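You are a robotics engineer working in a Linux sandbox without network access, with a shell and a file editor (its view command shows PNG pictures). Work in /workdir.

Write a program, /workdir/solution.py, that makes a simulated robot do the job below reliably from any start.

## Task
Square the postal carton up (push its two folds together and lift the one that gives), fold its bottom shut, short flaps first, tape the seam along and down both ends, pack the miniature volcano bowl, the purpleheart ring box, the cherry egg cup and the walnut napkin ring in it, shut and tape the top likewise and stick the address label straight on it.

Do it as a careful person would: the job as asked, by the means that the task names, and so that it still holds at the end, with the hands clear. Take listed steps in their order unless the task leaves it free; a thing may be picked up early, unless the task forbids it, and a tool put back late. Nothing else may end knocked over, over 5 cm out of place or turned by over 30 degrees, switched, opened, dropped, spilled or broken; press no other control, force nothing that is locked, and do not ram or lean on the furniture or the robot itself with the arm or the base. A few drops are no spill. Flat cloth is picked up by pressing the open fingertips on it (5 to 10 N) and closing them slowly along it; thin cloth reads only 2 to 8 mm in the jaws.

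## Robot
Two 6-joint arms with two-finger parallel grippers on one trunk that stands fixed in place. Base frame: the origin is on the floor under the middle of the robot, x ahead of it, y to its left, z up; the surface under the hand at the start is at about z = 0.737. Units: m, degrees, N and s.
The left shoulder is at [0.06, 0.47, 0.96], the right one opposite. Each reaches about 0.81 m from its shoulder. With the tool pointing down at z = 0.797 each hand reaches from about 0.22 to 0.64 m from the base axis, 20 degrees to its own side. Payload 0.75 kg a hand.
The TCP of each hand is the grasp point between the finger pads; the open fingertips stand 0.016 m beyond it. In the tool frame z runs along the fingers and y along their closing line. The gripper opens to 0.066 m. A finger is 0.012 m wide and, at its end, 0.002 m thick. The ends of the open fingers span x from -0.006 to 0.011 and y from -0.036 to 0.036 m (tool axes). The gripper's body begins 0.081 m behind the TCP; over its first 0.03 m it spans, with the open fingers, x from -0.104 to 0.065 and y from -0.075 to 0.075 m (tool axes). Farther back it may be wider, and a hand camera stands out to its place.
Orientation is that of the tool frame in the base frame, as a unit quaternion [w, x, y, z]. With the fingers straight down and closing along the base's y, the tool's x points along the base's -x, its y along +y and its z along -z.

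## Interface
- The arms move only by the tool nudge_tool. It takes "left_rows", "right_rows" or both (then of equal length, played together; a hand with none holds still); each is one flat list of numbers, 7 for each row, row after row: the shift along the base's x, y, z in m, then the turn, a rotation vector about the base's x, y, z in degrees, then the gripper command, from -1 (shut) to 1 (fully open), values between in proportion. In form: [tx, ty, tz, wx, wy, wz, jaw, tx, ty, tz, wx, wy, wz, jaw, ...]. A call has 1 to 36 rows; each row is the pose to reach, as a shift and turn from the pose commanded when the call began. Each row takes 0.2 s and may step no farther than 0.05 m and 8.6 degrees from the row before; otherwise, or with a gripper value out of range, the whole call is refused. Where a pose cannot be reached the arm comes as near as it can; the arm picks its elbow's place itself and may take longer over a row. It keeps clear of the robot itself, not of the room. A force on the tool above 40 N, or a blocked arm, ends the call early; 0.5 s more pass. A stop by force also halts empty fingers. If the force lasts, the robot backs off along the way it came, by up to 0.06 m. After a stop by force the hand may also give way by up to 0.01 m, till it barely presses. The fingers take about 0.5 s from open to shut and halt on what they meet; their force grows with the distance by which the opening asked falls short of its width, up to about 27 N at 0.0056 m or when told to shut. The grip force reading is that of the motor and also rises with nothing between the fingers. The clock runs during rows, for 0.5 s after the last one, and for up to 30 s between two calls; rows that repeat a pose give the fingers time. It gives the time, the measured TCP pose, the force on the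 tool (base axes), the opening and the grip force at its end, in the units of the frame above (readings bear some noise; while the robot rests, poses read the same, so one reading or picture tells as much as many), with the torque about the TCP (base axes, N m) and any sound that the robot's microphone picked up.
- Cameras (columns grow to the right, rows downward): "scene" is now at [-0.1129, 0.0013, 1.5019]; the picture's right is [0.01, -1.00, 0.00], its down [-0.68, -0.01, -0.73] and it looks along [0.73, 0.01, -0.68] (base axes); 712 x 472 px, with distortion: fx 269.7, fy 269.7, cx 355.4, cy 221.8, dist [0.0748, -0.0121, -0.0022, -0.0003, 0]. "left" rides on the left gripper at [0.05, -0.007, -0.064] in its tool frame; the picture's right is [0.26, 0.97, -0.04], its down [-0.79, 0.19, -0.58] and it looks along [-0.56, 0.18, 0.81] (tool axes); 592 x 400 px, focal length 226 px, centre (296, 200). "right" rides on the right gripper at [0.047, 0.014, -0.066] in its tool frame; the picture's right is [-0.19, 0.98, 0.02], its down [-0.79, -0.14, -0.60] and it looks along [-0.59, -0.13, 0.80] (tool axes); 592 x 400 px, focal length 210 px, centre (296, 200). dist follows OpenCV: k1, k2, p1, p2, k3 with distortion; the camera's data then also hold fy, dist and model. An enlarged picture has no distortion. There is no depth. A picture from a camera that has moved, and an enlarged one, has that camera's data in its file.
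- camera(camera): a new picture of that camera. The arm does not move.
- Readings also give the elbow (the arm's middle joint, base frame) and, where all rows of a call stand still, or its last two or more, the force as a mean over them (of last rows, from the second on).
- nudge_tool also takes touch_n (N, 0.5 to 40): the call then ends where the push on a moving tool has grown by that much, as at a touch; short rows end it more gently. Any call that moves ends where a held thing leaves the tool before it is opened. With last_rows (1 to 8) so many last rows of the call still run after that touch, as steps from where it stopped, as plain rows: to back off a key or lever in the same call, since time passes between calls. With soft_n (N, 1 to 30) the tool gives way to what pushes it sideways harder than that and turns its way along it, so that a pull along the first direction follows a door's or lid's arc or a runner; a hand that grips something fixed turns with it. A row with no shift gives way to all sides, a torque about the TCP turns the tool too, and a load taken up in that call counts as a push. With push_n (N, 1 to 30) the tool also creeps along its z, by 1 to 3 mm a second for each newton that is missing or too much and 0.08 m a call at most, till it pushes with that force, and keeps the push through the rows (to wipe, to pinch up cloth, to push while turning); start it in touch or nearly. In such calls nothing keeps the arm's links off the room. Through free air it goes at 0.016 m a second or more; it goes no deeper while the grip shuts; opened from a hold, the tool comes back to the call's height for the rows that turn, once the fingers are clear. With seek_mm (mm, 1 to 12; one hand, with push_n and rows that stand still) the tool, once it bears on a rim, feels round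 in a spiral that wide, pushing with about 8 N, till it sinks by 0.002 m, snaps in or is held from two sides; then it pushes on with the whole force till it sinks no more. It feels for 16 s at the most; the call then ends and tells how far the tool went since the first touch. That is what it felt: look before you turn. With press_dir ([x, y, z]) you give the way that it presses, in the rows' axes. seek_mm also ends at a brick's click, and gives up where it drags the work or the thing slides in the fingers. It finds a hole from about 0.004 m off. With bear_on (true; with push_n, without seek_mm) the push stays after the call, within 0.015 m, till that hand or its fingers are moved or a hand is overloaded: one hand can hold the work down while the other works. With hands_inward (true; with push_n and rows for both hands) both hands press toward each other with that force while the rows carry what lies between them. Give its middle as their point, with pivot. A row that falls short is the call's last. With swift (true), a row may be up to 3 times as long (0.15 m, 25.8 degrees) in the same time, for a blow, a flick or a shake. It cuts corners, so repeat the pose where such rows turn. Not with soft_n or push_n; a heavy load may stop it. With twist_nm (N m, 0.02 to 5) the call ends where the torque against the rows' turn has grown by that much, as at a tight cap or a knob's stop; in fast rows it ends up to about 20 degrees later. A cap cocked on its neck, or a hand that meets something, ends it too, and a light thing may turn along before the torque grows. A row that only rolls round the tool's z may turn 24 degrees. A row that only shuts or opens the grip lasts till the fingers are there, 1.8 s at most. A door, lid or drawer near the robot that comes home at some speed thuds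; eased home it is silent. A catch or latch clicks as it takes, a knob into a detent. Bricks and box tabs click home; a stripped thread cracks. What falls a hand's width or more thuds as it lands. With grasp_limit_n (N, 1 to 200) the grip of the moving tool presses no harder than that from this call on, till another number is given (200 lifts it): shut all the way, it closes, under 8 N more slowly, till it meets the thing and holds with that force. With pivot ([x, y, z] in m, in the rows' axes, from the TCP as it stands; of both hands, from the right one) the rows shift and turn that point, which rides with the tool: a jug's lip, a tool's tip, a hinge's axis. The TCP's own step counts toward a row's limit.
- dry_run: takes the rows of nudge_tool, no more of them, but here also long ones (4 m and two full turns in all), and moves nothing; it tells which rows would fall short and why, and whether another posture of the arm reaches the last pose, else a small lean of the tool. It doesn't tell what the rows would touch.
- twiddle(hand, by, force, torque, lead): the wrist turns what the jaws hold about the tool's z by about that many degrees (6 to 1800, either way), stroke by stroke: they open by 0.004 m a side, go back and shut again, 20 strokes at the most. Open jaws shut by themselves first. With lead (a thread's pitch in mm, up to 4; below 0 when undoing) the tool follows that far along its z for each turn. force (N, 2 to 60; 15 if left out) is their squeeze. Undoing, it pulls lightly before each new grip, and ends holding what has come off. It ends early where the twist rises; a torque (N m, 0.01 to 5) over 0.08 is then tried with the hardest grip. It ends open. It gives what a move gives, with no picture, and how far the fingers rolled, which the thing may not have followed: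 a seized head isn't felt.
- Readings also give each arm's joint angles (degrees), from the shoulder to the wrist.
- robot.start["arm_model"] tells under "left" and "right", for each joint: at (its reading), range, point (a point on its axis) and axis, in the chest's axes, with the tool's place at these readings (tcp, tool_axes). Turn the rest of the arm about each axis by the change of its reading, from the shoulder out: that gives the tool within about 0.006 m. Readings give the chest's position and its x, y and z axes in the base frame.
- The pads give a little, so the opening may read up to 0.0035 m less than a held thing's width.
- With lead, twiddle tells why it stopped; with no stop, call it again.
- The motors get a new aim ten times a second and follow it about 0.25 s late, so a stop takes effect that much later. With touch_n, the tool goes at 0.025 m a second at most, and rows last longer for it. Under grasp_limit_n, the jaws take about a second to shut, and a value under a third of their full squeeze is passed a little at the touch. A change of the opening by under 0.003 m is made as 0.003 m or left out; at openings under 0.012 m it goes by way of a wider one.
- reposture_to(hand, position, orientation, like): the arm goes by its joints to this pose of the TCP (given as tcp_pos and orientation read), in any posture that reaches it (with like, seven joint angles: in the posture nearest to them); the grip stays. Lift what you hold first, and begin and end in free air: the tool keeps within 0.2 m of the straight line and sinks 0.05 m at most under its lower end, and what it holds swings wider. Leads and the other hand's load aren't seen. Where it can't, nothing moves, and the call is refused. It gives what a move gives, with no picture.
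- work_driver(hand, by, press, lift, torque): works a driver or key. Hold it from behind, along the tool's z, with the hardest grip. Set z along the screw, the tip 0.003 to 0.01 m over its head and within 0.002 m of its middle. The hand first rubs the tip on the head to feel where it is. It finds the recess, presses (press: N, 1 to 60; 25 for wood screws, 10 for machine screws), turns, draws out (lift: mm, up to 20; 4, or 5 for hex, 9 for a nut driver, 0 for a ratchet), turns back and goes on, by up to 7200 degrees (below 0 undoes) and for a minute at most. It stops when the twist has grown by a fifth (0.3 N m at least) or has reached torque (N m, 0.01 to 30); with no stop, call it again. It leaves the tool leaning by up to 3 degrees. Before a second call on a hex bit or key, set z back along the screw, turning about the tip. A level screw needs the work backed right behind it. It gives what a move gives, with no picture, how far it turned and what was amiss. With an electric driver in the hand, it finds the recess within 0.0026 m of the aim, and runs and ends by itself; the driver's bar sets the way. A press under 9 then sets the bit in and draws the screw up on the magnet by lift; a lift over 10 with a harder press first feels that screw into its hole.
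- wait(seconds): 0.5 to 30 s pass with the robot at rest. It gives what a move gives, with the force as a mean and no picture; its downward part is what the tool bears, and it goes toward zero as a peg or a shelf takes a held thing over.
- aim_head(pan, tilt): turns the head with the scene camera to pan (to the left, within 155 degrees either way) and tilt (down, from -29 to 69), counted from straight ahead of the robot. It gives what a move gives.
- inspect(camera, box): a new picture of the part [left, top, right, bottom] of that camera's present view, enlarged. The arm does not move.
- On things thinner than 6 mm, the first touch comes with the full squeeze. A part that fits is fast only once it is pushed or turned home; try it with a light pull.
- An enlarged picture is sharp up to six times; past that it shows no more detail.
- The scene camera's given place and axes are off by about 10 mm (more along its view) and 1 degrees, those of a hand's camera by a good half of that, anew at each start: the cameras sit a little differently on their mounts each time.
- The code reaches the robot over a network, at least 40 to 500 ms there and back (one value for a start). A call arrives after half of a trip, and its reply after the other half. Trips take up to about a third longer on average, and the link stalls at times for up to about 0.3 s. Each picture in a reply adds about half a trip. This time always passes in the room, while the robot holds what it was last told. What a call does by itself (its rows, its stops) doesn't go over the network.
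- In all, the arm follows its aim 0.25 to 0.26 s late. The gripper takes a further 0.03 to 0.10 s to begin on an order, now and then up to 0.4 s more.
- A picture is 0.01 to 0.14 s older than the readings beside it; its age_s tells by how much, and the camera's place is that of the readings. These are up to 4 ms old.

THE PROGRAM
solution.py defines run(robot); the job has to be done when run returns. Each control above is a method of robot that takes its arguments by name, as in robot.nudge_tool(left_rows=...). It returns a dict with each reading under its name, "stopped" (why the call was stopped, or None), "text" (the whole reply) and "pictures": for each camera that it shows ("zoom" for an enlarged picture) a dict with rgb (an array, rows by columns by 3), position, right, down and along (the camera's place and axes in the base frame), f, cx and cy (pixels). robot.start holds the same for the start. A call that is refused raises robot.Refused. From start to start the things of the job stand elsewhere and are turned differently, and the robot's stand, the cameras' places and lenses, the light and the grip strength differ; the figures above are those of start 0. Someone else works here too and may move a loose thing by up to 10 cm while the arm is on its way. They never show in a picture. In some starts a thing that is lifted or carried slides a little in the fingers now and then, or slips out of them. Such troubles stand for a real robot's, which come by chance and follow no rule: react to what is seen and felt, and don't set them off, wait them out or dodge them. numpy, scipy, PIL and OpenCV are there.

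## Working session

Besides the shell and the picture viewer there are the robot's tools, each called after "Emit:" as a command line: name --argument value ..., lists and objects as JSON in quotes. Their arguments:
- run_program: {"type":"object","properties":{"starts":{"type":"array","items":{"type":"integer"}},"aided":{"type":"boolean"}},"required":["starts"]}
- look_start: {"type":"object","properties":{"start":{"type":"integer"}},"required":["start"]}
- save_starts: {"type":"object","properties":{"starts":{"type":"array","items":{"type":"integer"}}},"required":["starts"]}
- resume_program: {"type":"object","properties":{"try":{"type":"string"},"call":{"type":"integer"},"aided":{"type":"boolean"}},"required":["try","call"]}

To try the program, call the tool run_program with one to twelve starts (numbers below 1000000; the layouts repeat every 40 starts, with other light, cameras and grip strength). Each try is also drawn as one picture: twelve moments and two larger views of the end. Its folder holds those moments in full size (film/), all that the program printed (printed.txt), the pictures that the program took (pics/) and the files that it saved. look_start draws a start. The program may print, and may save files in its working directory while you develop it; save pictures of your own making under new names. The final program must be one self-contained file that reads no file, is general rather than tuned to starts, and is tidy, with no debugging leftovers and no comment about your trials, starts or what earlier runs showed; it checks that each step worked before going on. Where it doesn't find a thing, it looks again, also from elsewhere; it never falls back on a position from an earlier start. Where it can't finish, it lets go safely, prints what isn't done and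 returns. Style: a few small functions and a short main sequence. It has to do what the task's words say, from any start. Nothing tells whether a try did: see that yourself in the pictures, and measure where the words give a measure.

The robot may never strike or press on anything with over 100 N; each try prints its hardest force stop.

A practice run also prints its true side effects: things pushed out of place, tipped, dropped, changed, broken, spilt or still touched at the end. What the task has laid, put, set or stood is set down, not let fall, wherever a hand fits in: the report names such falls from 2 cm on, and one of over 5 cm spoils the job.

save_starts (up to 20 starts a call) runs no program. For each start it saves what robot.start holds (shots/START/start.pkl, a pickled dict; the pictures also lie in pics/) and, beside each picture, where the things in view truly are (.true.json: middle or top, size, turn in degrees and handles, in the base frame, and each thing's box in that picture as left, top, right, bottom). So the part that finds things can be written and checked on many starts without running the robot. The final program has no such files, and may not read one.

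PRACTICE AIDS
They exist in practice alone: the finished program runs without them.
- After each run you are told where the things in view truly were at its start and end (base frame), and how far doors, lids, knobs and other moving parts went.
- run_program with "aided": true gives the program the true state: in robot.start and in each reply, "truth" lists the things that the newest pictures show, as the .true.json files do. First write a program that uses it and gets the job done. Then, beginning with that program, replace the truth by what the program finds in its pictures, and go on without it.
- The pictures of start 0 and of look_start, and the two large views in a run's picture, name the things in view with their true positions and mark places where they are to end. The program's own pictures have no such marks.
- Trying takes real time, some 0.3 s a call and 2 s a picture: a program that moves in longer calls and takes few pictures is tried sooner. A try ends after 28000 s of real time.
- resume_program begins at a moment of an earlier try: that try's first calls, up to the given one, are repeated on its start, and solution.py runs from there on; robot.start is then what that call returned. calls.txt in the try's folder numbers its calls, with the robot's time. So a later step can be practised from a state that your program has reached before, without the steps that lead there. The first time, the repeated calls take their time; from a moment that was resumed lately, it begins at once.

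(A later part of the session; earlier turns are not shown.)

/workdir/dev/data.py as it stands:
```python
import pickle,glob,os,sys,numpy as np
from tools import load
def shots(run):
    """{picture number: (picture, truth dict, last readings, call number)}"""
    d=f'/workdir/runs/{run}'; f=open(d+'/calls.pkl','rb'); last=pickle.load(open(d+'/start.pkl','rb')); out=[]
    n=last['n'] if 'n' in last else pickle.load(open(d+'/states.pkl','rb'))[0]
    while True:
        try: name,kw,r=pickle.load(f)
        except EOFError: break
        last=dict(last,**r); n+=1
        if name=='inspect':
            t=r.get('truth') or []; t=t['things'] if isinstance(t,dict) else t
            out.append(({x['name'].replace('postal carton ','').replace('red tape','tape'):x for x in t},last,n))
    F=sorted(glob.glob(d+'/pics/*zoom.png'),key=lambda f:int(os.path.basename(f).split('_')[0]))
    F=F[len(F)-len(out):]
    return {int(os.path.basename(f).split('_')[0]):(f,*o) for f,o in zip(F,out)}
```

```bash
cd /workdir && cat src/g_tape.py src/h_label.py src/i_job.py
```

```text
ROLLER, NOSE, GRIP = np.array([[0.141, -0.05, 0.029], [0.153, -0.05, 0], [-0.05, -0.017, 0.023]])
GUN = Tool(np.array([0.142, 0.036, 0.136]), np.array([0.085, -0.02, 0.085]), 4.4)
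DROOP = turn((4, 1, 2.5), -4.8) @ turn(Y, -48) @ turn(X, 180)
HELD = Pose(GUN.tip - DROOP @ ROLLER, DROOP)


def on_gun(gun, droop, slip=0.0):
    """The right hand on the handle of the tape gun, which has its nose on the table and droops by an angle."""
    return Pose(gun.p + gun.R @ (NOSE + turn(Y, droop) @ (GRIP - slip * X - NOSE)), tool_axes(-Z, gun.R[:, 0]), SHUT)


def wrist_within(arm, pose, sign):
    """The pose with the wrist rolled one way round, and short of its stop."""
    q = arm.angles(pose)
    if q is None:
        raise Failed("the tape gun is out of reach")
    sign = sign or np.sign(q[6])
    q[6] = sign * min(sign * q[6] % 360, 173)
    return pose._replace(R=arm.pose(q).R), sign


def gun_way(arm, gun, slip=0.0):
    """The hand lifts the handle, and the gun droops in the fingers until the handle rests against the hand."""
    sign = wrist_within(arm, on_gun(gun, 0), 0)[1]
    way = [wrist_within(arm, on_gun(gun, droop, slip), sign)[0] for droop in (0, 12, 24, 36, 48)]
    return way + [above(way[-1], 0.04), above(way[0], 0.3)]


def take_gun(g):
    gun = g.see("tape gun").pose
    if norm(gun.p - g.gun_home.p) > 0.04 and not g.gun_out:
        g.gun_home = gun
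    way, arm = gun_way(g.right, gun), g.right
    g.approach("tape gun", right=above(way[0], 0.15)._replace(jaw=OPEN))
    arm.move(above(way[0], 0.045)._replace(jaw=0.6), free=True)
    arm.move(way[0]._replace(jaw=0.6), way[0], step=0.012, hold=3, grasp_limit_n=10)
    check_grip(arm, "tape gun", 0.012)
    arm.tool, g.gun_out = GUN, True
    arm.move(*way[1:6], step=0.015, hold=5)
    arm.move(*way[5:], step=0.02, grasp_limit_n=200)
    g.swing(*PARK)


def put_gun(g):
    way, arm = gun_way(g.right, g.gun_home, 0.012)[::-1], g.right
    arm.move(PARK[1]._replace(jaw=SHUT))
    arm.swing(way[0])
    arm.move(*way[1:3], step=0.02)
    arm.tool = FINGERS
    arm.move(*way[3:], step=0.012, grasp_limit_n=10)
    arm.move(way[-1]._replace(jaw=0.6), hold=2, grasp_limit_n=200)
    arm.move(above(arm.goal, 0.15))
    g.gun_out = False
    note(g, 'gun back', 'tape gun')  # dbg


def on_lid(box, along, across, force=0.0):
    """Both left fingers on the shut flaps, so far toward the robot and to the right."""
    return tip_at(box.lid - along * box.seam - across * box.left + 0.006 * Z, tool_axes(slope(-box.left, -30), -Z), 0.6, -force * Z)


def see_shut(g, flaps):
    match, thing = g.look_closely("carton", [as_thing(g.carton._replace(flaps=flaps), g.table)])
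    seen(g, 'carton', thing, match)  # dbg
    return as_carton(thing)


def hold_flaps(g):
    """Lay the left fingers across both long flaps, at the near end of the seam."""
    on = partial(on_lid, g.carton, 0.065)
    g.left.swing(above(on(0.03), 0.085))
    g.left.move(above(on(0.03), 0.06), free=True)
    g.left.move(above(on(0.03), 0.035), on(0.014, 8), on(0.014, 12), step=0.008)
    box = see_shut(g, 4 * [88])
    if min(box.flaps[::2]) < 72:
        raise Failed("the long flaps did not stay down")
    g.hoped, g.carton = [box._replace(flaps=g.carton.flaps)], box._replace(flaps=LEVEL)


def hold_box(g):
    """Move the left fingers to the left flap, clear of the tape."""
    on = partial(on_lid, g.carton, 0.015, -0.056)
    g.left.move(above(g.left.goal, 0.02), above(on(), 0.018), step=0.015, free=True)
    g.left.move(on(), on(13), step=0.008)


class Taping:
    """Steers the roller of the held gun by sight. Places are (toward the robot, right, up) from the middle of the lid."""

    def __init__(self, g):
        self.g, self.arm, self.held, self.error = g, g.right, HELD, np.zeros(6)
        match, self.error = fit(g.look(corners(self.model(*self.error)), 0.05), self.model, self.error, (0.003, 0.003, 0.003, 8, 8, 8), (16, 8, 4, 2, 1))
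        note_gun(self, match, True)  # dbg
        if match < 0.15 or norm(self.error[3:]) > 20:
            raise Failed("the tape gun hangs askew")
        self.adopt()

    def adopt(self):
        """Take the way in which the gun was last seen to sit in the hand as given."""
        gun, arm = self.gun(self.error), self.arm
        self.held, self.error, self.fix = Pose((gun.p - arm.p) @ arm.R, arm.R.T @ gun.R), np.zeros(6), np.zeros(3)
        arm.tool = GUN._replace(tip=self.held.p + self.held.R @ ROLLER)

    def gun(self, error):
        """The gun's pose, if the hand is off by a shift and the gun has turned in it about its own axes."""
        R = self.arm.R @ Rot.from_rotvec(self.held.R @ np.radians(error[3:])).as_matrix()
        return Pose(self.arm.p + error[:3] + R @ self.held.p, R @ self.held.R)

    def model(self, *error):
        return placed(rigid_shape("tape gun"), self.gun(error))

    def sight(self):
        """Look where the box is, and at which place the roller."""
        g, box = self.g, as_thing(self.g.carton, self.g.table)
        shot = g.look(corners([*self.model(*self.error), *box.parts[::3]]), 0.025)
        match, self.error = best_of(fit(shot, self.model, guess, (0.002, 0.002, 0.002, 5, 5, 2.5), hiders=[corners(box.parts)])
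                                    for guess in (self.error, np.zeros(6)))
        x, y, yaw = fit(shot, lambda *place: box.model(*place, *box.place[3:]), box.place[:3], (0.004, 0.004, 2), hiders=self.model(*self.error))[1]
        g.carton, gun = g.carton._replace(centre=np.array([x, y, g.carton.centre[2]]), yaw=yaw), self.gun(self.error)
        note_gun(self, match, False)  # dbg
        check_grip(self.arm, "tape gun", 0.012)
        return (gun.p + gun.R @ ROLLER - g.carton.lid) @ axes(-g.carton.seam)

    def pose(self, place, tilt, push=NO_PUSH):
        """The hand's pose for a place of the roller. The gun leans toward the robot by the tilt, or as far as there is room."""
        B = axes(-self.g.carton.seam)
        R = B @ turn(Y, tilt) @ np.column_stack([-Z, -X, Y]) @ turn(Y, max(0, tilt - 10) / 15) @ self.held.R.T
        pose = Pose(self.g.carton.lid + B @ (place + self.fix) - R @ self.arm.tool.tip, R, SHUT, B @ push)
        return pose if tilt < 60 or ease(self.arm, [pose]) > 0.9 else self.pose(place, tilt - 1, push)

    def go(self, *steps, step=0.006):
        self.arm.move(*(self.pose(*s) for s in steps), step=step)

    def correct(self, place, normal=NO_PUSH, gain=1.0):
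        """Look how far the roller is from a place, and allow for that from now on.

        Along a normal it is the push that counts, and behind the box only the way to the side can be seen."""
        arm, miss = self.arm, (self.sight() - place) * (Y if max(place[::2]) < 0 else 1)
        lag = (arm.p - arm.goal.p + (arm.R - arm.goal.R) @ arm.tool.tip) @ axes(-self.g.carton.seam)
        self.fix += gain * (normal * ((lag + miss) @ normal) - miss)
        log('miss', fmt(miss * 1000), 'lag', fmt(lag * 1000), 'fix', fmt(self.fix * 1000))  # dbg
        if np.abs(self.fix).max() > 0.07:
            raise Failed("the tape gun does not follow the seam")
        return miss

    def aim(self, place, tilt):
        """Take the roller to a place in free air."""
        for _ in range(3):
            if norm(self.error[3:]) > 9:
                log('  adopt', fmt(self.error[3:]))  # dbg
                self.adopt()
            self.go((place, tilt), step=0.015)
            if norm(self.correct(place, gain=0.8) / (2, 1, 2)) < 0.004:
                break

    def roll(self, start, end, tilt, normal, force, stride):
        """Press the roller on and roll it in strides. Where it leaves the seam it is set on anew, since dragging would twist the gun."""
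        places, way, k, on = np.linspace(start, end, int(np.ceil(norm(end - start) / stride)) + 1), unit(end - start), 0, False
        for _ in range(len(places) + 8):
            if not on:
                self.aim(places[k] - 0.008 * way + 0.018 * normal, tilt)
                self.go((places[k] - 0.008 * way, tilt))
            self.go((places[k], tilt, force * (0.2 * way - normal)))
            on = abs(self.correct(places[k], normal, 0.7)[1]) < 0.006
            k = k + 1 if on else max(k - 1, 0)
            if not on or k == len(places):
                self.arm.move(shifted(self.arm.goal, axes(-self.g.carton.seam) @ normal * 0.012)._replace(push=NO_PUSH), step=0.006)
            if k == len(places):
                return
        raise Failed("the tape gun does not follow the seam")


def tape(g):
    """Hold the long flaps down, roll tape up the far end, along the seam and down the near end, and cut it there."""
    def at(along, height):
        return np.array([along, 0, height])
    take_gun(g)
    t, end = Taping(g), LONG / 2 + BOARD + 0.012
    hold_flaps(g)
    t.go((at(-0.14, 0.03) + 0.14 * Y, 6), step=0.02)
    t.aim(at(-0.14, 0.025), 6)
    t.roll(at(-end, -0.048), at(-end, -0.006), 6, -X, 4.5, 0.021)
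    t.go((at(-end - 0.015, 0.028), 6))
    t.roll(at(-0.1, 0.012), at(-0.01, 0.012), 6, Z, 6.5, 0.03)
    hold_box(g)
    t.roll(at(-0.02, 0.012), at(0.098, 0.012), 6, Z, 6.5, 0.03)
    t.go((at(0.1, 0.026), 15), (at(0.11, 0.03), 60), (at(end + 0.025, 0.026), 84), step=0.012)
    g.left.move(g.left.goal._replace(push=g.left.goal.push - 4 * g.carton.seam))
    t.roll(at(end, -0.014), at(end, -0.052), 84, X, 5, 0.022)
    t.go((at(end, -0.052), 59, -2 * X), (at(end, -0.052), 44, -2 * X), (at(end - 0.005, -0.052), 33, -2 * X))
    t.go((at(0.16, -0.05), 30), (at(0.16, 0.08), 30), step=0.015)
    g.left.move(g.left.goal._replace(push=-10 * Z), above(g.left.goal))
    put_gun(g)


def covered(shot, box, start, end, slack):
    """Whether a strip that is yellower than the card runs all the way between two places of the box, give or take some sideways."""
    line = box.lid + np.linspace(start, end, 12) @ [box.seam, Z]

    def yellow(*offsets):
        return sample(shot.tone, shot.pixel(line[:, None] + np.outer(offsets, box.left)))[..., 2].mean(1)
    marks = max((yellow(c - 0.014, c - 0.008, c + 0.008, c + 0.014) - yellow(c - 0.045, c - 0.035, c + 0.035, c + 0.045)
                 for c in np.linspace(-slack, slack, 9)), key=np.mean)
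    log('  covered', fmt(marks * 100))  # dbg
    return np.sort(marks)[1] > 0.15


def taped(g):
    """Look at the seam and the near end with the head, and at the far end with the right hand's camera."""
    box, end = see_shut(g, LEVEL), LONG / 2 + BOARD
    shot = g.look(corners(g.things["carton"].parts[::3]), 0.02)
    if not (covered(shot, box, (0.098, 0), (-0.098, 0), 0.005) & covered(shot, box, (-end, -0.008), (-end, -0.045), 0.005)):
        return False
    g.carton = box
    centre_box(g)
    box, side = g.carton, heading(g.carton.yaw - 35)
    g.right.swing(Pose(box.lid + end * box.seam + 0.055 * side + 0.04 * Z, tool_axes(slope(box.left, -78), side), OPEN))
    shot = g.look(box.lid + end * box.seam - 0.03 * Z, 0.09, "right")
    g.swing(*PARK)
    return covered(shot, box, (end, -0.018), (end, -0.036), 0.02)


NIP, BESIDE = 0.014, 0.032


def on_label(label, yaw, pitch, jaw, back=0.0):
    """The left fingers, one over the other, at the near edge of the label, or so far back from there."""
    along = label.R @ heading(yaw)
    return tip_at(label.p - (LABEL[0] / 2 - NIP) * label.R[:, 0] - back * along, tool_axes(slope(along, -pitch), np.cross(along, Z)), jaw)


def label_place(box):
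    return Pose(box.lid + BESIDE * box.left + 0.001 * Z, axes(box.seam))


def see_label(g, length=LABEL[0]):
    """The match and the pose of the label, of which so long a part, from its far edge on, lies on the lid."""
    box, place = g.carton, label_place(g.carton)
    guess = Thing(lambda: [block((LABEL[0] - length) / 2 * X, np.diag([length, *LABEL[1:]]))], place.p[2], (*place.p[:2], box.yaw), (0.008, 0.008, 5))
    shot = g.look(place.p, 0.1)
    shot.keep_white()
    match, found = fit(shot, guess.model, guess.place, guess.spread, (16, 8, 4, 2, 1))
    seen(g, 'label', guess._replace(place=found), match)  # dbg
    return match, guess._replace(place=found).pose


def take_label(g):
    """Pinch the label where it stands out from the feeder and peel it off; gives the angle at which the hand holds it."""
    label, solids = above(g.see("label feeder").pose, FEEDER), g.solids("label feeder")

    def mark(yaw):
        poses = on_label(label, yaw, 18, 0, 0.05), on_label(label, yaw, 18, 0)
        return min(0.8, ease(g.left, poses, solids), ease(g.left, [on_label(label_place(g.carton), yaw, 27, SHUT)])) - abs(yaw) / 100
    yaw = max(range(-25, 26, 5), key=mark)
    log('  label yaw', yaw, round(mark(yaw), 2))  # dbg
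    on = partial(on_label, label, yaw, 18)
    g.approach("label feeder", above(on(0, 0.05), 0.1))
    g.left.move(on(0, 0.05), on(0, 0.025), step=0.02, free=True)
    g.left.move(on(0), above(on(SHUT), 0.003), step=0.008, hold=3)
    note(g, 'pinch', 'label')  # dbg
    g.left.move(*(above(on(SHUT, 0.3 * up), up) for up in (0.01, 0.1)), step=0.006)
    note(g, 'lifted', 'label')  # dbg
    return yaw


def dab(g, label, along, force, up=0.0):
    return tip_at(label.p + along * label.R[:, 0] + up * Z, tool_axes(slope(g.carton.seam, -75), -g.carton.seam), 0.2, -force * Z)


def lay_label(g):
    """Lay the label beside the seam, set it straight by sight, and pin it with the right hand while the left lets go."""
    yaw, place = take_label(g), label_place(g.carton)
    on = partial(on_label, place, yaw)
    g.left.move(above(on(18, SHUT), 0.1), step=0.02, free=True)
    g.left.move(above(on(18, SHUT), 0.04), above(on(22, SHUT), 0.02), step=0.006)
    for _ in range(4):
        match, label = see_label(g, 0.06)
        if match < 0.2:
            raise Failed("the label is not in the hand")
        if norm(label.p - place.p) < 0.004 and norm(rotvec(label.R @ place.R.T)) < 1.5:
            break
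        on = partial(on_label, moved(on.args[0], place.R @ label.R.T, label.p, place.p), yaw)
        g.left.move(above(on(22, SHUT), 0.035), above(on(22, SHUT), 0.02), step=0.004)
    g.left.move(above(on(27, SHUT), 0.009), step=0.004)
    g.right.swing(dab(g, label, 0.04, 0, 0.1))
    g.right.move(dab(g, label, 0.04, 0, 0.02), free=True)
    g.right.move(dab(g, label, 0.04, 0), dab(g, label, 0.04, 7), step=0.006)
    note(g, 'pinned', 'label')  # dbg
    g.left.move(g.left.goal._replace(jaw=-0.8), hold=2)
    g.left.move(above(on(27, -0.8, 0.04), 0.011), step=0.004)
    g.left.move(above(shifted(on(27, -0.8, 0.06), 0.14 * g.carton.left)))
    g.right.move(above(g.right.goal))


def press_label(g):
    """Dab the label on all along; wiping would drag the box."""
    on = partial(dab, g, see_label(g)[1])
    g.right.swing(on(0.049, 0, 0.08))
    for along in np.linspace(0.049, -0.049, 7):
        g.right.move(on(along, 0, 0.012), free=True)
        g.right.move(on(along, 0), *3 * [on(along, 7)], on(along, 0, 0.012), step=0.006)
    g.right.move(above(g.right.goal))
    g.pressed = True


def labelled(g):
    match, label = see_label(g)
    return g.pressed and match > 0.3 and abs(label.R[:, 0] @ g.carton.left) < 0.09


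def let_go(g):
    """Put down what the hands hold and take them clear."""
    trouble = Failed, g.robot.Refused
    if g.right.tool.weight and g.right.gap > 0.012:
        with suppress(*trouble):
            g.right.move(above(g.right.goal, np.clip(1.1 - g.right.p[2], 0.04, 0.12)), step=0.015)
            put_gun(g)
    for arm in g.arms:
        arm.tool = FINGERS
        with suppress(*trouble):
            if arm.goal.jaw == SHUT and arm.gap > 0.001:
                feel_down(arm, 0.25)
            arm.move(Pose(arm.p, arm.R, min(OPEN, (arm.gap + 0.012) / 0.033 - 1)), hold=2, grasp_limit_n=200)
            arm.move(above(arm.goal, np.clip(1 - arm.p[2], 0.04, 0.2)), step=0.015)


def until(g, step, done):
    """Take a step, and again as long as a look shows that it is not done."""
    reason = "it did not work"
    for g.attempt in range(6):
        g.hoped = []
        begin(g, step)  # dbg
        try:
            centre_box(g)
            step(g)
        except (Failed, g.robot.Refused) as trouble:
            reason = trouble
            note(g, f'FAILED {trouble} @{traceback.extract_tb(trouble.__traceback__)[1].lineno}')  # dbg
            let_go(g)
        see_carton(g, *g.hoped, g.carton)
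        with suppress(Failed):
            if done(g):
                return
    raise Failed(reason)


def shutting(end):
    return [(f"folding the short {end} flaps", fold_short_flaps, lambda g: min(g.carton.flaps[1::2]) > 82 - 5 * g.attempt),
            (f"folding the long {end} flaps", fold_long_flaps, lambda g: min(g.carton.flaps[::2]) > 35),
            (f"taping the {end}", tape, taped)]


JOB = [("squaring the carton up", square_up, lambda g: g.carton.angle > 75),
       ("standing it on end", stand, lambda g: g.carton.upright),
       *shutting("bottom"),
       ("turning it over", tip_over, lambda g: g.carton.upright and g.carton.base),
       ("spreading the top flaps", spread_flaps, lambda g: max(g.carton.flaps[::2]) < -6),
       *((f"packing thing {k}", pack_one, lambda g, k=k: len(unpacked(g)) <= 4 - k) for k in (1, 2, 3, 4)),
       *shutting("top"),
       ("laying the label on", lay_label, lambda g: see_label(g)[0] > 0.3),
       ("pressing it on straight", press_label, labelled)]


def run(robot):
    g, to_do = Worker(robot), list(JOB)
    try:
        survey(g)
        while to_do:
            until(g, *to_do[0][1:])
            del to_do[0]
        print("The carton is packed, taped and labelled.")
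    except (Failed, robot.Refused) as trouble:
        let_go(g)
        print(f"Stopped, as {trouble}. Not done: " + "; ".join(name for name, _, _ in to_do))
```

```bash
cd /workdir && cat dev/b.sh dev/M.sh dev/L.sh dev/hooks.py dev/sub.py; cat dev/x3.py
```

```text
#!/bin/bash
# usage: b.sh [STOP] [RUN CALL]   (dev build)   |  b.sh final
cd /workdir
if [ "$1" == final ]; then cat src/?_*.py | grep -v '# dbg$' > solution.py
else cat src/?_*.py dev/hooks.py > solution.py; echo "STOP = ${1:-99}" >> solution.py
 [ -n "$2" ] && { dev/res.py $2 $3; cat dev/st.py >> solution.py; }
fi
python3 -m py_compile solution.py
#!/bin/bash
cd /workdir; echo ${@:-0 1 2 3 4 5 6 7 8 9 10 11 14 15 17 18 19 23 25 26 28} | tr ' ' '\n' | OMP_NUM_THREADS=1 xargs -P2 -I{} sh -c "python3 dev/mock2.py {} 2>&1 | grep -E '!!|ABORT|rror|FAIL|line ' | sed 's/^/{}/'"
#!/bin/bash
# L.sh RUN_startN [from-regex [to-regex]] : log part;  no regex = digest
f=/workdir/runs/$1/log.txt
if [ -z "$2" ]; then grep -E "^== .* #[1-9]|FAILED|!|search|calib|table|ABORT|DONE|Error|Failed" $f | sed 's/<[^>]*> //g' | grep -vE "0.00 0.00|pack_one #1|tip_over #1" | cut -c1-${W:-140}
else sed -n "/$2/,/${3:-ZZZ}/p" $f | sed 's/<a rip[^>]*> /R /g' | cut -c1-${W:-160}; fi

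import io, json, pickle, traceback, types, time
_calls = open('calls.pkl', 'wb'); _log = open('log.txt', 'w'); _states = open('states.pkl', 'wb')
np.set_printoptions(precision=4, suppress=True, linewidth=200)
STATE = None; STOP = 99; MAXTRY = 9; NOTES = True
def log(*a, **k): print(*a, file=_log, flush=True, **k)
def V(*a): return np.array(a, float)
def fmt(v): return ' '.join(f'{x:.0f}' for x in v)
class _Pk(pickle.Pickler):
    def persistent_id(self, o):
        if isinstance(o, Rig): return '_G'
        return o.__name__ if isinstance(o, (type, types.FunctionType)) and globals().get(o.__name__) is o else None
class _Un(pickle.Unpickler):
    def persistent_load(self, k): return globals()[k]
def _name(n):
    for k in (*ITEMS, 'tape gun'):
        if n.endswith(k) and 'goal' not in n: return k
    return n.replace('postal carton ', '').replace('address ', '')
_Worker = Worker
class Worker(_Worker):
    def __init__(self, robot):
        globals()['_G'] = self; self.truth = {}; self.n = 0; self.clock = 0
        if STATE: self.robot = robot; self.__dict__.update(_Un(io.BytesIO(STATE)).load())
        else: self.robot = robot; self.take(robot.start); super().__init__(robot)
        pickle.dump(dict({k: v for k, v in robot.start.items() if k != 'pictures'}, n=self.n if STATE else 0), open('start.pkl', 'wb'))
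    def take(self, r):
        tr = r.get("truth") or []
        for t in (tr['things'] if isinstance(tr, dict) else tr): t['n'] = self.n; self.truth[_name(t['name'])] = t
    def call(self, name, **kw):
        self.n += 1
        try: r = super().call(name, **kw)
        except self.robot.Refused as e: log('  ! refused', self.n, name, str(e)[:150]); pickle.dump(('refused', kw, {}), _calls); raise
        self.take(r); self.clock = r.get('clock', self.clock)
        pickle.dump((name, kw, {k: v for k, v in r.items() if k != 'pictures'}), _calls); _calls.flush()
        if name not in ('inspect', 'camera'):
            extra = [l.split('; the commanded')[0][:130] for l in r['text'].split('\n') if l and not l.startswith(('left_', 'right_', 'left joints', 'right joints', 'chest', 'head', 'clock', 'stops so far'))]
            for l in extra: log(f'<{l[7:]}>', end=' ') if l.startswith('heard') else log('  !', self.n, l)
        return r
    def play(self, poses, free, options):
        for a in poses:
            q = a.q; worst = 99; sing = 99
            for P in poses[a]:
                q2 = a.angles(P); worst = min(worst, margin(q2)); q = q if q2 is None else q2; sing = min(sing, abs(q[5]))
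            if worst < 1 or sing < 8: log('  !! limit', self.n + 1, a.side, round(worst), 'sing', round(sing), fmt(q), where())
        return super().play(poses, free, options)
def where():
    return '/'.join(f'{f.name}:{f.lineno}' for f in traceback.extract_stack() if f.name not in ('<module>', 'run', 'until', 'move', 'swing', 'play', 'where', 'go', 'approach', 'nudge_tool', 'call'))[-40:]
def true_carton(g):
    T = {k: t for k, t in g.truth.items() if t['n'] == g.n}
    if 'postal carton' not in T: return None
    t = T['postal carton']; W = [T[k] for k in ('left wall', 'right wall', 'back wall') if k in T]
    c = (V(*t['centre']) + V(*T['back wall']['centre'])) / 2 if 'back wall' in T else None
    return c, t, (180 - W[0]['now'] if 'back' in W[0]['name'] else W[0]['now']) if W else -1, ' '.join(sorted(''.join(w[0] for w in k.split()[:2][::-1]) + f"{v['now']:.0f}" for k, v in T.items() if k.endswith('flap') and abs(v['now']) > 2))
def seen(g, name, thing, match):
    s = f'  {g.n} {name} {match:.2f} {fmt(V(*thing.place[:2]) * 1000)} {fmt(thing.place[2:3] if name != "carton" else thing.place[2:])}'
    if name == 'carton':
        tc = true_carton(g)
        if tc: s += f" | e {fmt((thing.place[:2] - tc[0][:2]) * 1000) if tc[0] is not None else '?'} yaw {tc[1]['yaw']:.0f} tilt {tc[1]['tilt']} a {tc[2]:.0f} {tc[3]}"
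    else:
        t = g.truth.get('label' if 'label' in name else name)
        if t and t['n'] == g.n: s += f" | e {fmt((V(*thing.place[:2]) - t['centre'][:2]) * 1000)} yaw {t.get('yaw', 0):.0f}" + (f" TILT {t['tilt']}" if t.get('tilt') else '')
        if name in ITEMS and match > .45 and (not t or t['n'] != g.n or norm(V(*thing.place[:2]) - t['centre'][:2]) < .004): return
    log(s)
def note(g, text, key='carton'):
    if not NOTES: return log(f'  {g.n} {text}')
    P = {'carton': V(.41, -.13, .84), 'label': g.left.tip}.get(key)
    if P is None: P = min((a.tip for a in g.arms), key=lambda p: p[2])
    g.look(P, .22 if key in ('carton', 'tape gun') else .12); s = ''
    if key == 'carton':
        tc = true_carton(g)
        if tc: s = f"{fmt(V(*tc[1]['centre']) * 1000)} yaw {tc[1]['yaw']:.0f} tilt {tc[1]['tilt']} a {tc[2]:.0f} {tc[3]}"
    elif key in g.truth and g.truth[key]['n'] == g.n:
        t = g.truth[key]; s = f"{fmt(V(*t['centre']) * 1000)} yaw {t.get('yaw', 0):.0f} tilt {t.get('tilt')} z {fmt((V(*t['foot_top_z']) - g.table) * 1000)} tip {fmt((P - g.table * Z) * 1000)}"
    log(f'  {g.n} {text}:', s, *(f"| {a.side[0]} {fmt((a.p - a.goal.p) * 1000)} F {fmt(a.force)} g {a.gap * 1000:.0f}" for a, p in zip(g.arms, PARK) if norm(a.p - p.p) > .05))
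def gun_true(g, guess):
    t = g.truth['tape gun']; c = V(*t['centre']); h = V(*t['handles'][0]) - c
    def res(w):
        R = Rot.from_rotvec(w).as_matrix() @ guess
        return np.r_[(R @ V(-.093, -.018, 0) - h) / .0006, (np.degrees(np.arccos(np.clip(R[2, 2], -1, 1))) - t['tilt']) / .4, (np.abs(R[2]) @ V(.307, .125, .058) - np.diff(t['foot_top_z'])) / .001, np.cross(R[:,1],g.right.R[:,1]) * 40]
    return c, Rot.from_rotvec(min((least_squares(res, g.right.R[:,1]*k + 1e-3) for k in (-.7,0,.7)),key=lambda r:r.cost).x).as_matrix() @ guess
def note_gun(t, match, first):
    g = t.g; gun = t.gun(t.error); r = gun.p + gun.R @ ROLLER; B = axes(-g.carton.seam); s = f'  {g.n} {match:.2f}'
    if first: s += f' held {fmt((r - t.arm.p) @ t.arm.R * 1000)} rot {fmt(t.error[3:])}'
    if g.truth.get('tape gun', {}).get('n') == g.n:
        c, G = gun_true(g, g.right.R @ HELD.R); true = c + G @ (ROLLER - .029 * Z); tc = true_carton(g); s += f' e {fmt((r - true) @ B * 1000)}'
        F = [v['centre'] for k, v in g.truth.items() if k.endswith('flap') and k.split()[0] in ('front', 'back') and v['centre'][2] > g.carton.lid[2] - .02 and v['n'] == g.n]
        if len(F) == 2 and not first:
            lid = np.mean(F, 0) + .002 * Z; Bt = axes(-heading((tc[1]['yaw'] + 90) % 180 - 90)) if tc else B
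            s += f' box {fmt((g.carton.lid - lid) @ B * 1000)} TRUE {fmt((true - lid) @ Bt * 1000)}'
    log(s, end='\n' if first else ' ')
def begin(g, step):
    log(f'== {g.k} {step.__name__} #{g.attempt} call {g.n} t {g.clock:.0f} cpu {time.process_time():.0f}')
    if g.attempt >= MAXTRY and step is tape: raise RuntimeError('maxtry')
    b = io.BytesIO(); _Pk(b).dump({k: v for k, v in g.__dict__.items() if k not in ('robot', 'truth')})
    pickle.dump((g.n, b.getvalue()), _states); _states.flush()
def run(robot):
    g = Worker(robot)
    try:
        if not STATE:
            survey(g); g.k = 0
            if 'postal carton' in g.truth: log('table e', round(1000 * (g.table - g.truth['postal carton']['foot_top_z'][0]), 1))
        for g.k in range(g.k, min(STOP, len(JOB))): until(g, *JOB[g.k][1:])
        g.k += 1; begin(g, run); log('DONE')
    except Exception:
        log('ABORT', traceback.format_exc()[-350:]); let_go(g)
import glob
def sub(a,b):
    hits=[f for f in glob.glob('/workdir/src/?_*.py')+['/workdir/dev/hooks.py','/workdir/dev/mock2.py'] if a in open(f).read()]
    assert len(hits)==1 and open(hits[0]).read().count(a)==1,(hits,a[:80])
    s=open(hits[0]).read(); open(hits[0],'w').write(s.replace(a,b))
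def put(head,text):
    """replace the top-level or method definition that starts with head"""
    import re
    hits=[f for f in glob.glob('/workdir/src/?_*.py') if '\n'+head in open(f).read()]; assert len(hits)==1,(hits,head)
    s=open(hits[0]).read(); i=s.index('\n'+head)+1; ind=len(head)-len(head.lstrip())
    m=re.search(r'\n+(?= {0,%d}[^ \n])'%ind,s[i:]); j=i+m.start() if m else len(s.rstrip('\n'))
    open(hits[0],'w').write(s[:i]+text.strip('\n')+s[j:] if text else s[:i].rstrip('\n')+s[j:])
from vs import *
ims=[]
for run in ('086_start13','083_start15','086_start28'):
    g=state(run,0); bench=bench_place(g); flat=lying(left_fold(g.carton),g.carton.yaw); to=squaring_place(g,flat,bench,.15)
    u,v=np.meshgrid(np.arange(.42,-.56,-.002),np.arange(.72,.15,-.002)); P=np.dstack([v,u,0*u+g.table]); im=np.full(u.shape+(3,),255,np.uint8)
    def dr(s,c,fill=False): d=distance(P,s._replace(top=9)); im[(d<0)&(fill|(d>-.004))]=c
    for s in g.solids('carton',*ITEMS): dr(s,(150,150,150),True)
    for n in ITEMS: dr(g.things[n].solid,(0,160,0),True)
    dr(footprint(flat),(200,150,0)); dr(footprint(to),(255,0,0)); dr(bench,(0,0,255))
    for x in np.arange(.24,.56,.02):
        for y in np.arange(-.04,.36,.02):
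            it=Solid(V(x,y,g.table),X,(0,0),.025,g.table+.04); cv2.circle(im,(int((.42-y)*500),int((.72-x)*500)),2,(255,0,0) if hinders(it,flat,to,bench) else (0,200,200),-1)
    ims.append(im)
tile(ims,3)
```

```bash
cd /workdir && cat dev/vs.py; cat dev/mock2.py; ls runs | tail -20; df -h . | tail -1
```

```text
import os,glob,sys
sys.path.insert(0,'/workdir/dev'); os.makedirs('/tmp/vs',exist_ok=True); os.chdir('/tmp/vs')
exec(''.join(open(f).read() for f in sorted(glob.glob('/workdir/src/?_*.py'))+['/workdir/dev/hooks.py']))
from data import shots as _shots
from tools import load,save
def shots(run): return {k:(F,{_name(t['name']):t for t in tr.values()},r,n) for k,(F,tr,r,n) in _shots(run).items()}
def at_call(run): return {v[3]:v for v in shots(run).values()}
src=open('/workdir/dev/vt.py').read(); exec(src[src.index('def fmt'):src.index('N={')])
def arm_of(side,r): return Arm(side,types.SimpleNamespace(robot=types.SimpleNamespace(start=r)))
def state(run,n=10**9):
    global _G
    f=open(f'/workdir/runs/{run}/states.pkl','rb'); S={}
    while True:
        try: k,b=pickle.load(f); S[k]=b
        except EOFError: break
    _G=g=_Worker.__new__(_Worker); g.__dict__.update(_Un(io.BytesIO(S[max([k for k in S if k<=n] or [min(S)])])).load()); return g
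def calls(run):
    f=open(f'/workdir/runs/{run}/calls.pkl','rb'); n=pickle.load(open(f'/workdir/runs/{run}/start.pkl','rb'))['n']; C={}
    while True:
        try: n+=1; C[n]=pickle.load(f)
        except EOFError: return C
import sys,os,pickle,json,glob,numpy as np
sys.path.insert(0,'/workdir/dev'); from layouts import things
s=sys.argv[1]; os.makedirs(f'/tmp/m{s}',exist_ok=True); os.chdir(f'/tmp/m{s}')
exec(compile(''.join(open(f).read() for f in sorted(glob.glob('/workdir/src/?_*.py'))+['/workdir/dev/hooks.py']),'/workdir/solution.py','exec'))
T={_name(k):v for k,v in things(s).items()}
for f in glob.glob(f'/workdir/runs/*_start{s}/truth.pkl'):
    for t in pickle.load(open(f,'rb')).values(): T.setdefault(_name(t['name']),t)
miss=[k for k in('postal carton','tape gun','label','screw rack',*ITEMS) if k not in T]
if miss: print(s,'missing',miss); sys.exit()
class Refused(Exception): pass
class Mock:
    Refused=Refused
    def __init__(m):
        m.start=pickle.load(open(f'/workdir/shots/{s}/start.pkl','rb')); m.r=dict(m.start,text='',stopped=None); m.r['pictures']=dict(m.r['pictures'],zoom=dict(m.r['pictures']['scene'],rgb=np.zeros((20,30,3),np.uint8)))
    def nudge_tool(m,**k):
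        L=sys._getframe(3).f_locals; g=_G; W=[f.name for f in traceback.extract_stack()]
        f=sys._getframe(); skip=[]
        while f: skip+=[f.f_locals['name']] if f.f_code.co_name in('pick','put') else []; f=f.f_back
        if 'swing' not in W: skip+=['carton']+['tape gun']*('tape' in W)+['label feeder']*('take_label' in W)
        for a,P in L['rows'].items():
            q=a.q; worst=(9,''); S={n:[t.solid] if n in (*ITEMS,'carton') else [bounds([p],t.place[2]) for p in t.parts] for n,t in g.things.items() if n not in skip}; S['back']=[TABLE_BACK]
            for x,_ in P[:L['count']]:
                q2=a.angles(x)
                if q2 is not None and abs(q2-q).max()>45: log('  !! jump',a.side,fmt(q),'->',fmt(q2),where())
                q=q if q2 is None else q2
                worst=min(worst,(clearance(x,[])-1e-6,'platform'),*((clearance(x,v),n) for n,v in S.items()))
            if worst[0]<.004: log('  !! near',a.side,worst[1],round(worst[0]*1000),where())
            m.r.update({a.side+'_tcp_pos':x.p,a.side+'_orientation':np.roll(Rot.from_matrix(x.R).as_quat(),1),a.side+'_joint angles':q,a.side+'_finger_gap':max(.04,(x.jaw+1)*.033),a.side+'_contact_force':V(0,0,20*(balls(x)[0][:,2].min()<g.table+.002))})
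        return dict(m.r)
    def __getattr__(m,n): return lambda **k: dict(m.r)
def see(g,name,guesses=None):
    g.table=T['postal carton']['foot_top_z'][0]; G=guesses or [g.things[name]]
    t=G[-2] if len(G)==5 else G[-1] if len(G)==3 else G[0]
    if name not in g.things:
        r=T[{'carton':'postal carton','label feeder':'label'}.get(name,name)]; c=V(*r['centre']); yaw=r.get('yaw',0)+90*(name=='label feeder')
        if name=='carton': c=c+.075*heading(yaw)
        if name=='screw rack': yaw+=90
        t=t._replace(place=(*c[:2],yaw,*t.place[3:]),table=g.table)
    g.things[name]=t; return t
Worker.see=see; Worker.look_closely=lambda g,name,G:(1,G[0]); NOTES=False
calibrate=lambda g:0
fit=lambda shot,model,guess,*a,**k:(1,np.array(guess,float)); covered=lambda *a:True; seen=lambda *a:0
if len(sys.argv)>2: STOP=int(sys.argv[2])
run(Mock()); os.system(f"echo '#' {s}; grep -E '!!|FAILED|Error|ABORT|line |  (shift|place|in|label yaw|stand) ' log.txt | cut -c1-150 | uniq | head -40")
082_start9
083_start0
083_start1
083_start14
083_start15
083_start2
083_start23
083_start28
083_start5
084_start2
085_start2
086_start10
086_start13
086_start25
086_start26
086_start28
086_start4
086_start6
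086_start7
086_start8
/dev/vda        252G  5.0G   77G   7% /
```

```bash
cd /workdir/dev && OMP_NUM_THREADS=1 python3 x3.py; cd ..; W=170 dev/L.sh 086_start13 "== 0" "== 1" | grep -vE "^  [0-9]+ (grip|put)" | head -60
```

```text
== 0 square_up #0 call 118 t 216 cpu 19
  place 361 -202 -94 -> 360 -140 -75 bench 400 -125 738
  shift egg cup left 390 124 738 -> 300 180 738 0 -211 -209 -91 -43 -24 ease 72 100 -1.00
  shift napkin ring left 344 68 738 -> 420 160 738 60 -207 -99 -87 -60 -48 ease 100 71 -1.00
  shift ring box right 638 -96 738 -> 420 40 738 0 -229 -228 -227 -226 -225 ease 55 100 -0.87
  !! tight swing right 11
  153 ring box 0.83 638 -96 -8 | e -5 1 yaw 65
  shift volcano bowl left 262 102 738 -> 360 140 738 -120 -208 -208 -207 -207 -20 ease 93 34 -0.97
  180 volcano bowl 0.67 357 137 -113 | e -4 2 yaw 71
  182 carton 0.50 361 -202 -94 2 -0 -0 0 0 | e -4 3 yaw -94 tilt 0 a 2 
  187 carton 0.60 368 -132 -80 2 -0 -0 0 0 | e ? yaw -80 tilt 0 a -1 
  place 368 -132 -80 -> 360 -140 -75 bench 400 -125 738
  shift ring box left 423 43 738 -> 300 80 738 20 -285 -275 -239 -234 ease -15 85 -1.00
  search ring box 0.05 0.86
  196 FAILED the ring box was moved @1012: 359 -61 740 yaw -80 tilt 0 a -1 
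  202 carton 0.60 368 -132 -80 2 -0 0 0 0 | e ? yaw -80 tilt 0 a -1 
== 0 square_up #1 call 202 t 396 cpu 30
  place 368 -132 -80 -> 360 -140 -75 bench 400 -125 738
  shift ring box left 418 79 738 -> 300 80 738 -20 -282 -273 -237 -233 ease -14 70 -1.00
  219 carton 0.51 368 -132 -80 2 -0 0 0 0 | e -4 2 yaw -80 tilt 0 a 2 
  224 carton 0.55 362 -142 -78 2 -0 -0 -0 0 | e ? yaw -78 tilt 0 a -1 
  place 362 -142 -78 -> 362 -142 -78 bench 400 -125 738
  shift ring box left 299 79 738 -> 420 100 738 -80 -344 -304 -257 ease 99 51 -0.97
  242 carton 0.48 362 -142 -78 2 0 -0 -0 -0 | e -3 2 yaw -78 tilt 0 a 2 
  261 up -4 0 force 27 span 0.347: 351 -64 740 yaw -78 tilt 0 a 8  | l 5 0 4 F -5 22 4 g 66 | r 0 9 0 F 7 -24 0 g 44
  263 span 0.346: 347 -68 741 yaw -77 tilt 0 a 38  | l -0 -1 4 F -5 8 6 g 65 | r -2 5 -2 F 1 -5 -3 g 43
  265 square: 348 -63 744 yaw -77 tilt 2 a 89  | l 4 5 5 F -8 19 21 g 66 | r -1 2 5 F -3 -7 19 g 44
  269 over: 357 -66 740 yaw -77 tilt 0 a 135  | l 0 0 -1 F 3 -3 -3 g 66 | r 9 -7 13 F -2 -10 24 g 44
  273 carton 0.55 353 -60 -77 92 -0 -0 0 -0 | e ? yaw -77 tilt 0 a -1 
== 1 stand #0 call 273 t 543 cpu 40
```

View /workdir/pics/m.png

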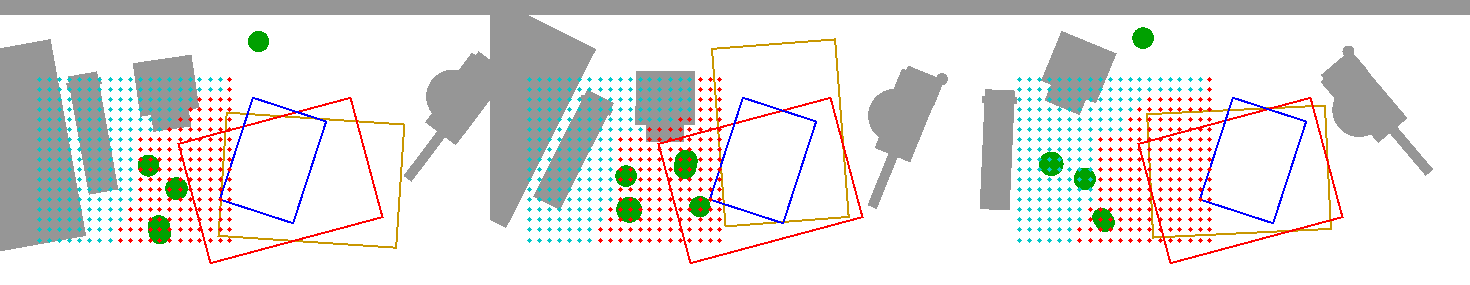

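```bash
cd /workdir; W=170 dev/L.sh 083_start15 "== 0" "#2" | grep -vE "^  [0-9]+ (grip|put)" | head -50; cat dev/layouts.py | head -30
```

```text
== 0 square_up #0 call 117 t 174 cpu 18
  place 455 -160 4 -> 360 -120 -75 bench 400 -125 743
  shift egg cup left 308 1 743 -> 300 220 743 0 -162 -68 -65 -22 -22 ease 100 100 -1.00
  120 egg cup 0.69 307 1 13 | e -4 -3 yaw 22
  132 egg cup 0.71 300 222 11 | e -4 -4 yaw 23
  shift napkin ring left 301 143 743 -> 300 80 743 0 -210 -208 -208 -207 -206 ease 76 100 -1.00
  135 napkin ring 0.72 301 143 14 | e -7 -4 yaw 29
  147 napkin ring 0.77 303 81 13 | e -6 -4 yaw 30
  shift ring box left 369 149 743 -> 300 0 743 0 -264 -251 -229 -221 -216 ease 100 70 -1.00
  151 ring box 0.78 369 149 5 | e -3 -3 yaw 170
  164 ring box 0.82 301 -3 4 | e -3 -4 yaw 169
  shift volcano bowl left 392 30 743 -> 360 160 743 80 -57 -15 -15 -15 -13 ease 100 100 -1.00
  167 volcano bowl 0.60 392 30 -12 | e -7 -4 yaw 169
  179 volcano bowl 0.54 357 163 68 | e -6 -5 yaw -110
  181 carton 0.42 455 -160 4 2 0 0 0 0 | e -6 -3 yaw 5 tilt 0 a 2 
  ! 183 left hand out of reach, approached as far as the arm can: row 20 (row 20: the arm would meet the robot's body; short by 0.004 m an
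  186 FAILED a move was cut short @1013: 332 -126 744 yaw -11 tilt 0 a 2  | l 1 -1 2 F 0 -1 0 g 20 | r -1 -0 -0 F 3 4 1 g 20
  192 carton 0.45 402 -145 -11 2 0 0 0 0 | e ? yaw -11 tilt 0 a -1 
== 0 square_up #1 call 192 t 306 cpu 25
  place 402 -145 -11 -> 360 -120 -75 bench 400 -125 743
  shift napkin ring left 303 81 743 -> 380 60 743 0 -252 -251 -226 -209 -208 ease 100 100 -1.00
  196 napkin ring 0.64 303 81 12 | e -6 -4 yaw 30
  209 napkin ring 0.77 377 56 11 | e -7 -4 yaw 32
  shift ring box left 301 -3 743 -> 300 100 743 0 -267 -232 -221 -216 -210 ease -11 100 -1.00
  search ring box 0.06 0.82
  217 ring box 0.82 304 29 -4 | e -4 -4 yaw 157
  218 FAILED the ring box was moved @1010: 333 -129 743 yaw -10 tilt 0 a -1 
  224 carton 0.42 402 -145 -10 2 0 0 0 0 | e ? yaw -10 tilt 0 a -1 
== 0 square_up #2 call 224 t 356 cpu 30
== 0 square_up #3 call 275 t 450 cpu 42
  place 361 -124 -63 -> 360 -120 -75 bench 400 -125 743
  shift napkin ring left 303 113 743 -> 440 160 743 -60 -349 -325 -317 -260 -225 ease 97 45 -0.87
  search napkin ring 0.54 0.77
  281 napkin ring 0.76 303 113 46 | e -6 -4 yaw 78
  294 napkin ring 0.71 439 158 -6 | e -7 -5 yaw 18
  shift ring box left 379 41 743 -> 300 100 743 0 -283 -265 -240 -220 -210 ease -15 100 -1.00
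  search ring box 0.06 0.82
  300 ring box 0.65 429 72 -55 | e -4 -4 yaw 152
  301 FAILED the ring box was moved @1010: 333 -54 743 yaw -63 tilt 0 a -1 
  307 carton 0.47 361 -124 -63 2 0 0 -0 0 | e ? yaw -63 tilt 0 a -1 
== 0 square_up #4 call 307 t 496 cpu 47
  place 361 -124 -63 -> 360 -140 -75 bench 400 -125 743
  shift ring box left 429 72 743 -> 300 100 743 0 -284 -267 -243 -223 -213 ease -1 87 -0.87
  310 ring box 0.52 429 72 -63 | e -4 -4 yaw 152
  322 ring box 0.81 301 101 -58 | e -4 -4 yaw 152
  324 carton 0.34 361 -124 -63 2 -0 0 -0 0 | e -5 -3 yaw -63 tilt 0 a 2 
  329 carton 0.52 366 -146 -73 2 -0 0 0 -0 | e -5 -3 yaw -73 tilt 0 a 2 
  place 366 -146 -73 -> 360 -140 -75 bench 400 -125 743
  shift ring box left 301 101 743 -> 380 100 743 -20 -351 -349 -339 -251 -235 ease 100 75 -1.00
  332 ring box 0.80 301 101 -60 | e -4 -4 yaw 152
import pickle,json,glob,os,numpy as np,cv2
def things(s):
    T={}
    for f in glob.glob(f'/workdir/shots/{s}/pics/*.true.json'):
        for t in json.load(open(f))['things']: T[t['name']]=t
    f=f'/workdir/runs/007_start{s}/data.pkl'
    if os.path.exists(f):
        for t in pickle.load(open(f,'rb'))['truth'].values(): T[t['name']]=t
    return T
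if __name__=='__main__':
  W=np.full((5*190,4*370,3),255,np.uint8); names=set()
  for s in range(20):
    T=things(s); im=W[s//4*190:s//4*190+190,s%4*370:s%4*370+370]; names|=set(T)
    px=lambda p:(int((.55-p[1])*300),int((.8-p[0])*300))
    for x in np.arange(.2,.8,.1): cv2.line(im,px((x,.55)),px((x,-.65)),(225,)*3)
    for y in np.arange(-.6,.55,.1): cv2.line(im,px((.2,y)),px((.78,y)),(150,)*3 if abs(y)<.01 else (225,)*3)
    def box(c,sz,yaw,col):
        u=np.array([np.cos(np.radians(yaw)),np.sin(np.radians(yaw))]); v=np.array([-u[1],u[0]])
        cv2.polylines(im,[np.array([px(np.array(c[:2])+a*u*sz[0]/2+b*v*sz[1]/2) for a,b in((1,1),(1,-1),(-1,-1),(-1,1))])],True,col)
    for n,t in T.items():
        if n=='postal carton':
            y=np.radians(t['yaw']); box(np.array(t['centre'][:2])+.075*np.array([np.cos(y),np.sin(y)]),(.36,.251),t['yaw'],(160,100,0))
        elif 'postal' in n or 'size' not in t: continue
        elif any(k in n for k in('bowl','ring','cup')): cv2.circle(im,px(t['centre']),7,(0,160,0),-1)
        else: box(t['centre'],t['size'],t.get('yaw',0),(255,0,0) if 'gun' in n else (0,0,255) if 'label' in n else (0,0,0))
    cv2.putText(im,str(s),(3,14),0,.5,(0,0,0))
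  cv2.imwrite('/workdir/pics/m.png',W[...,::-1]); print([n for n in names if 'postal' not in n])
```

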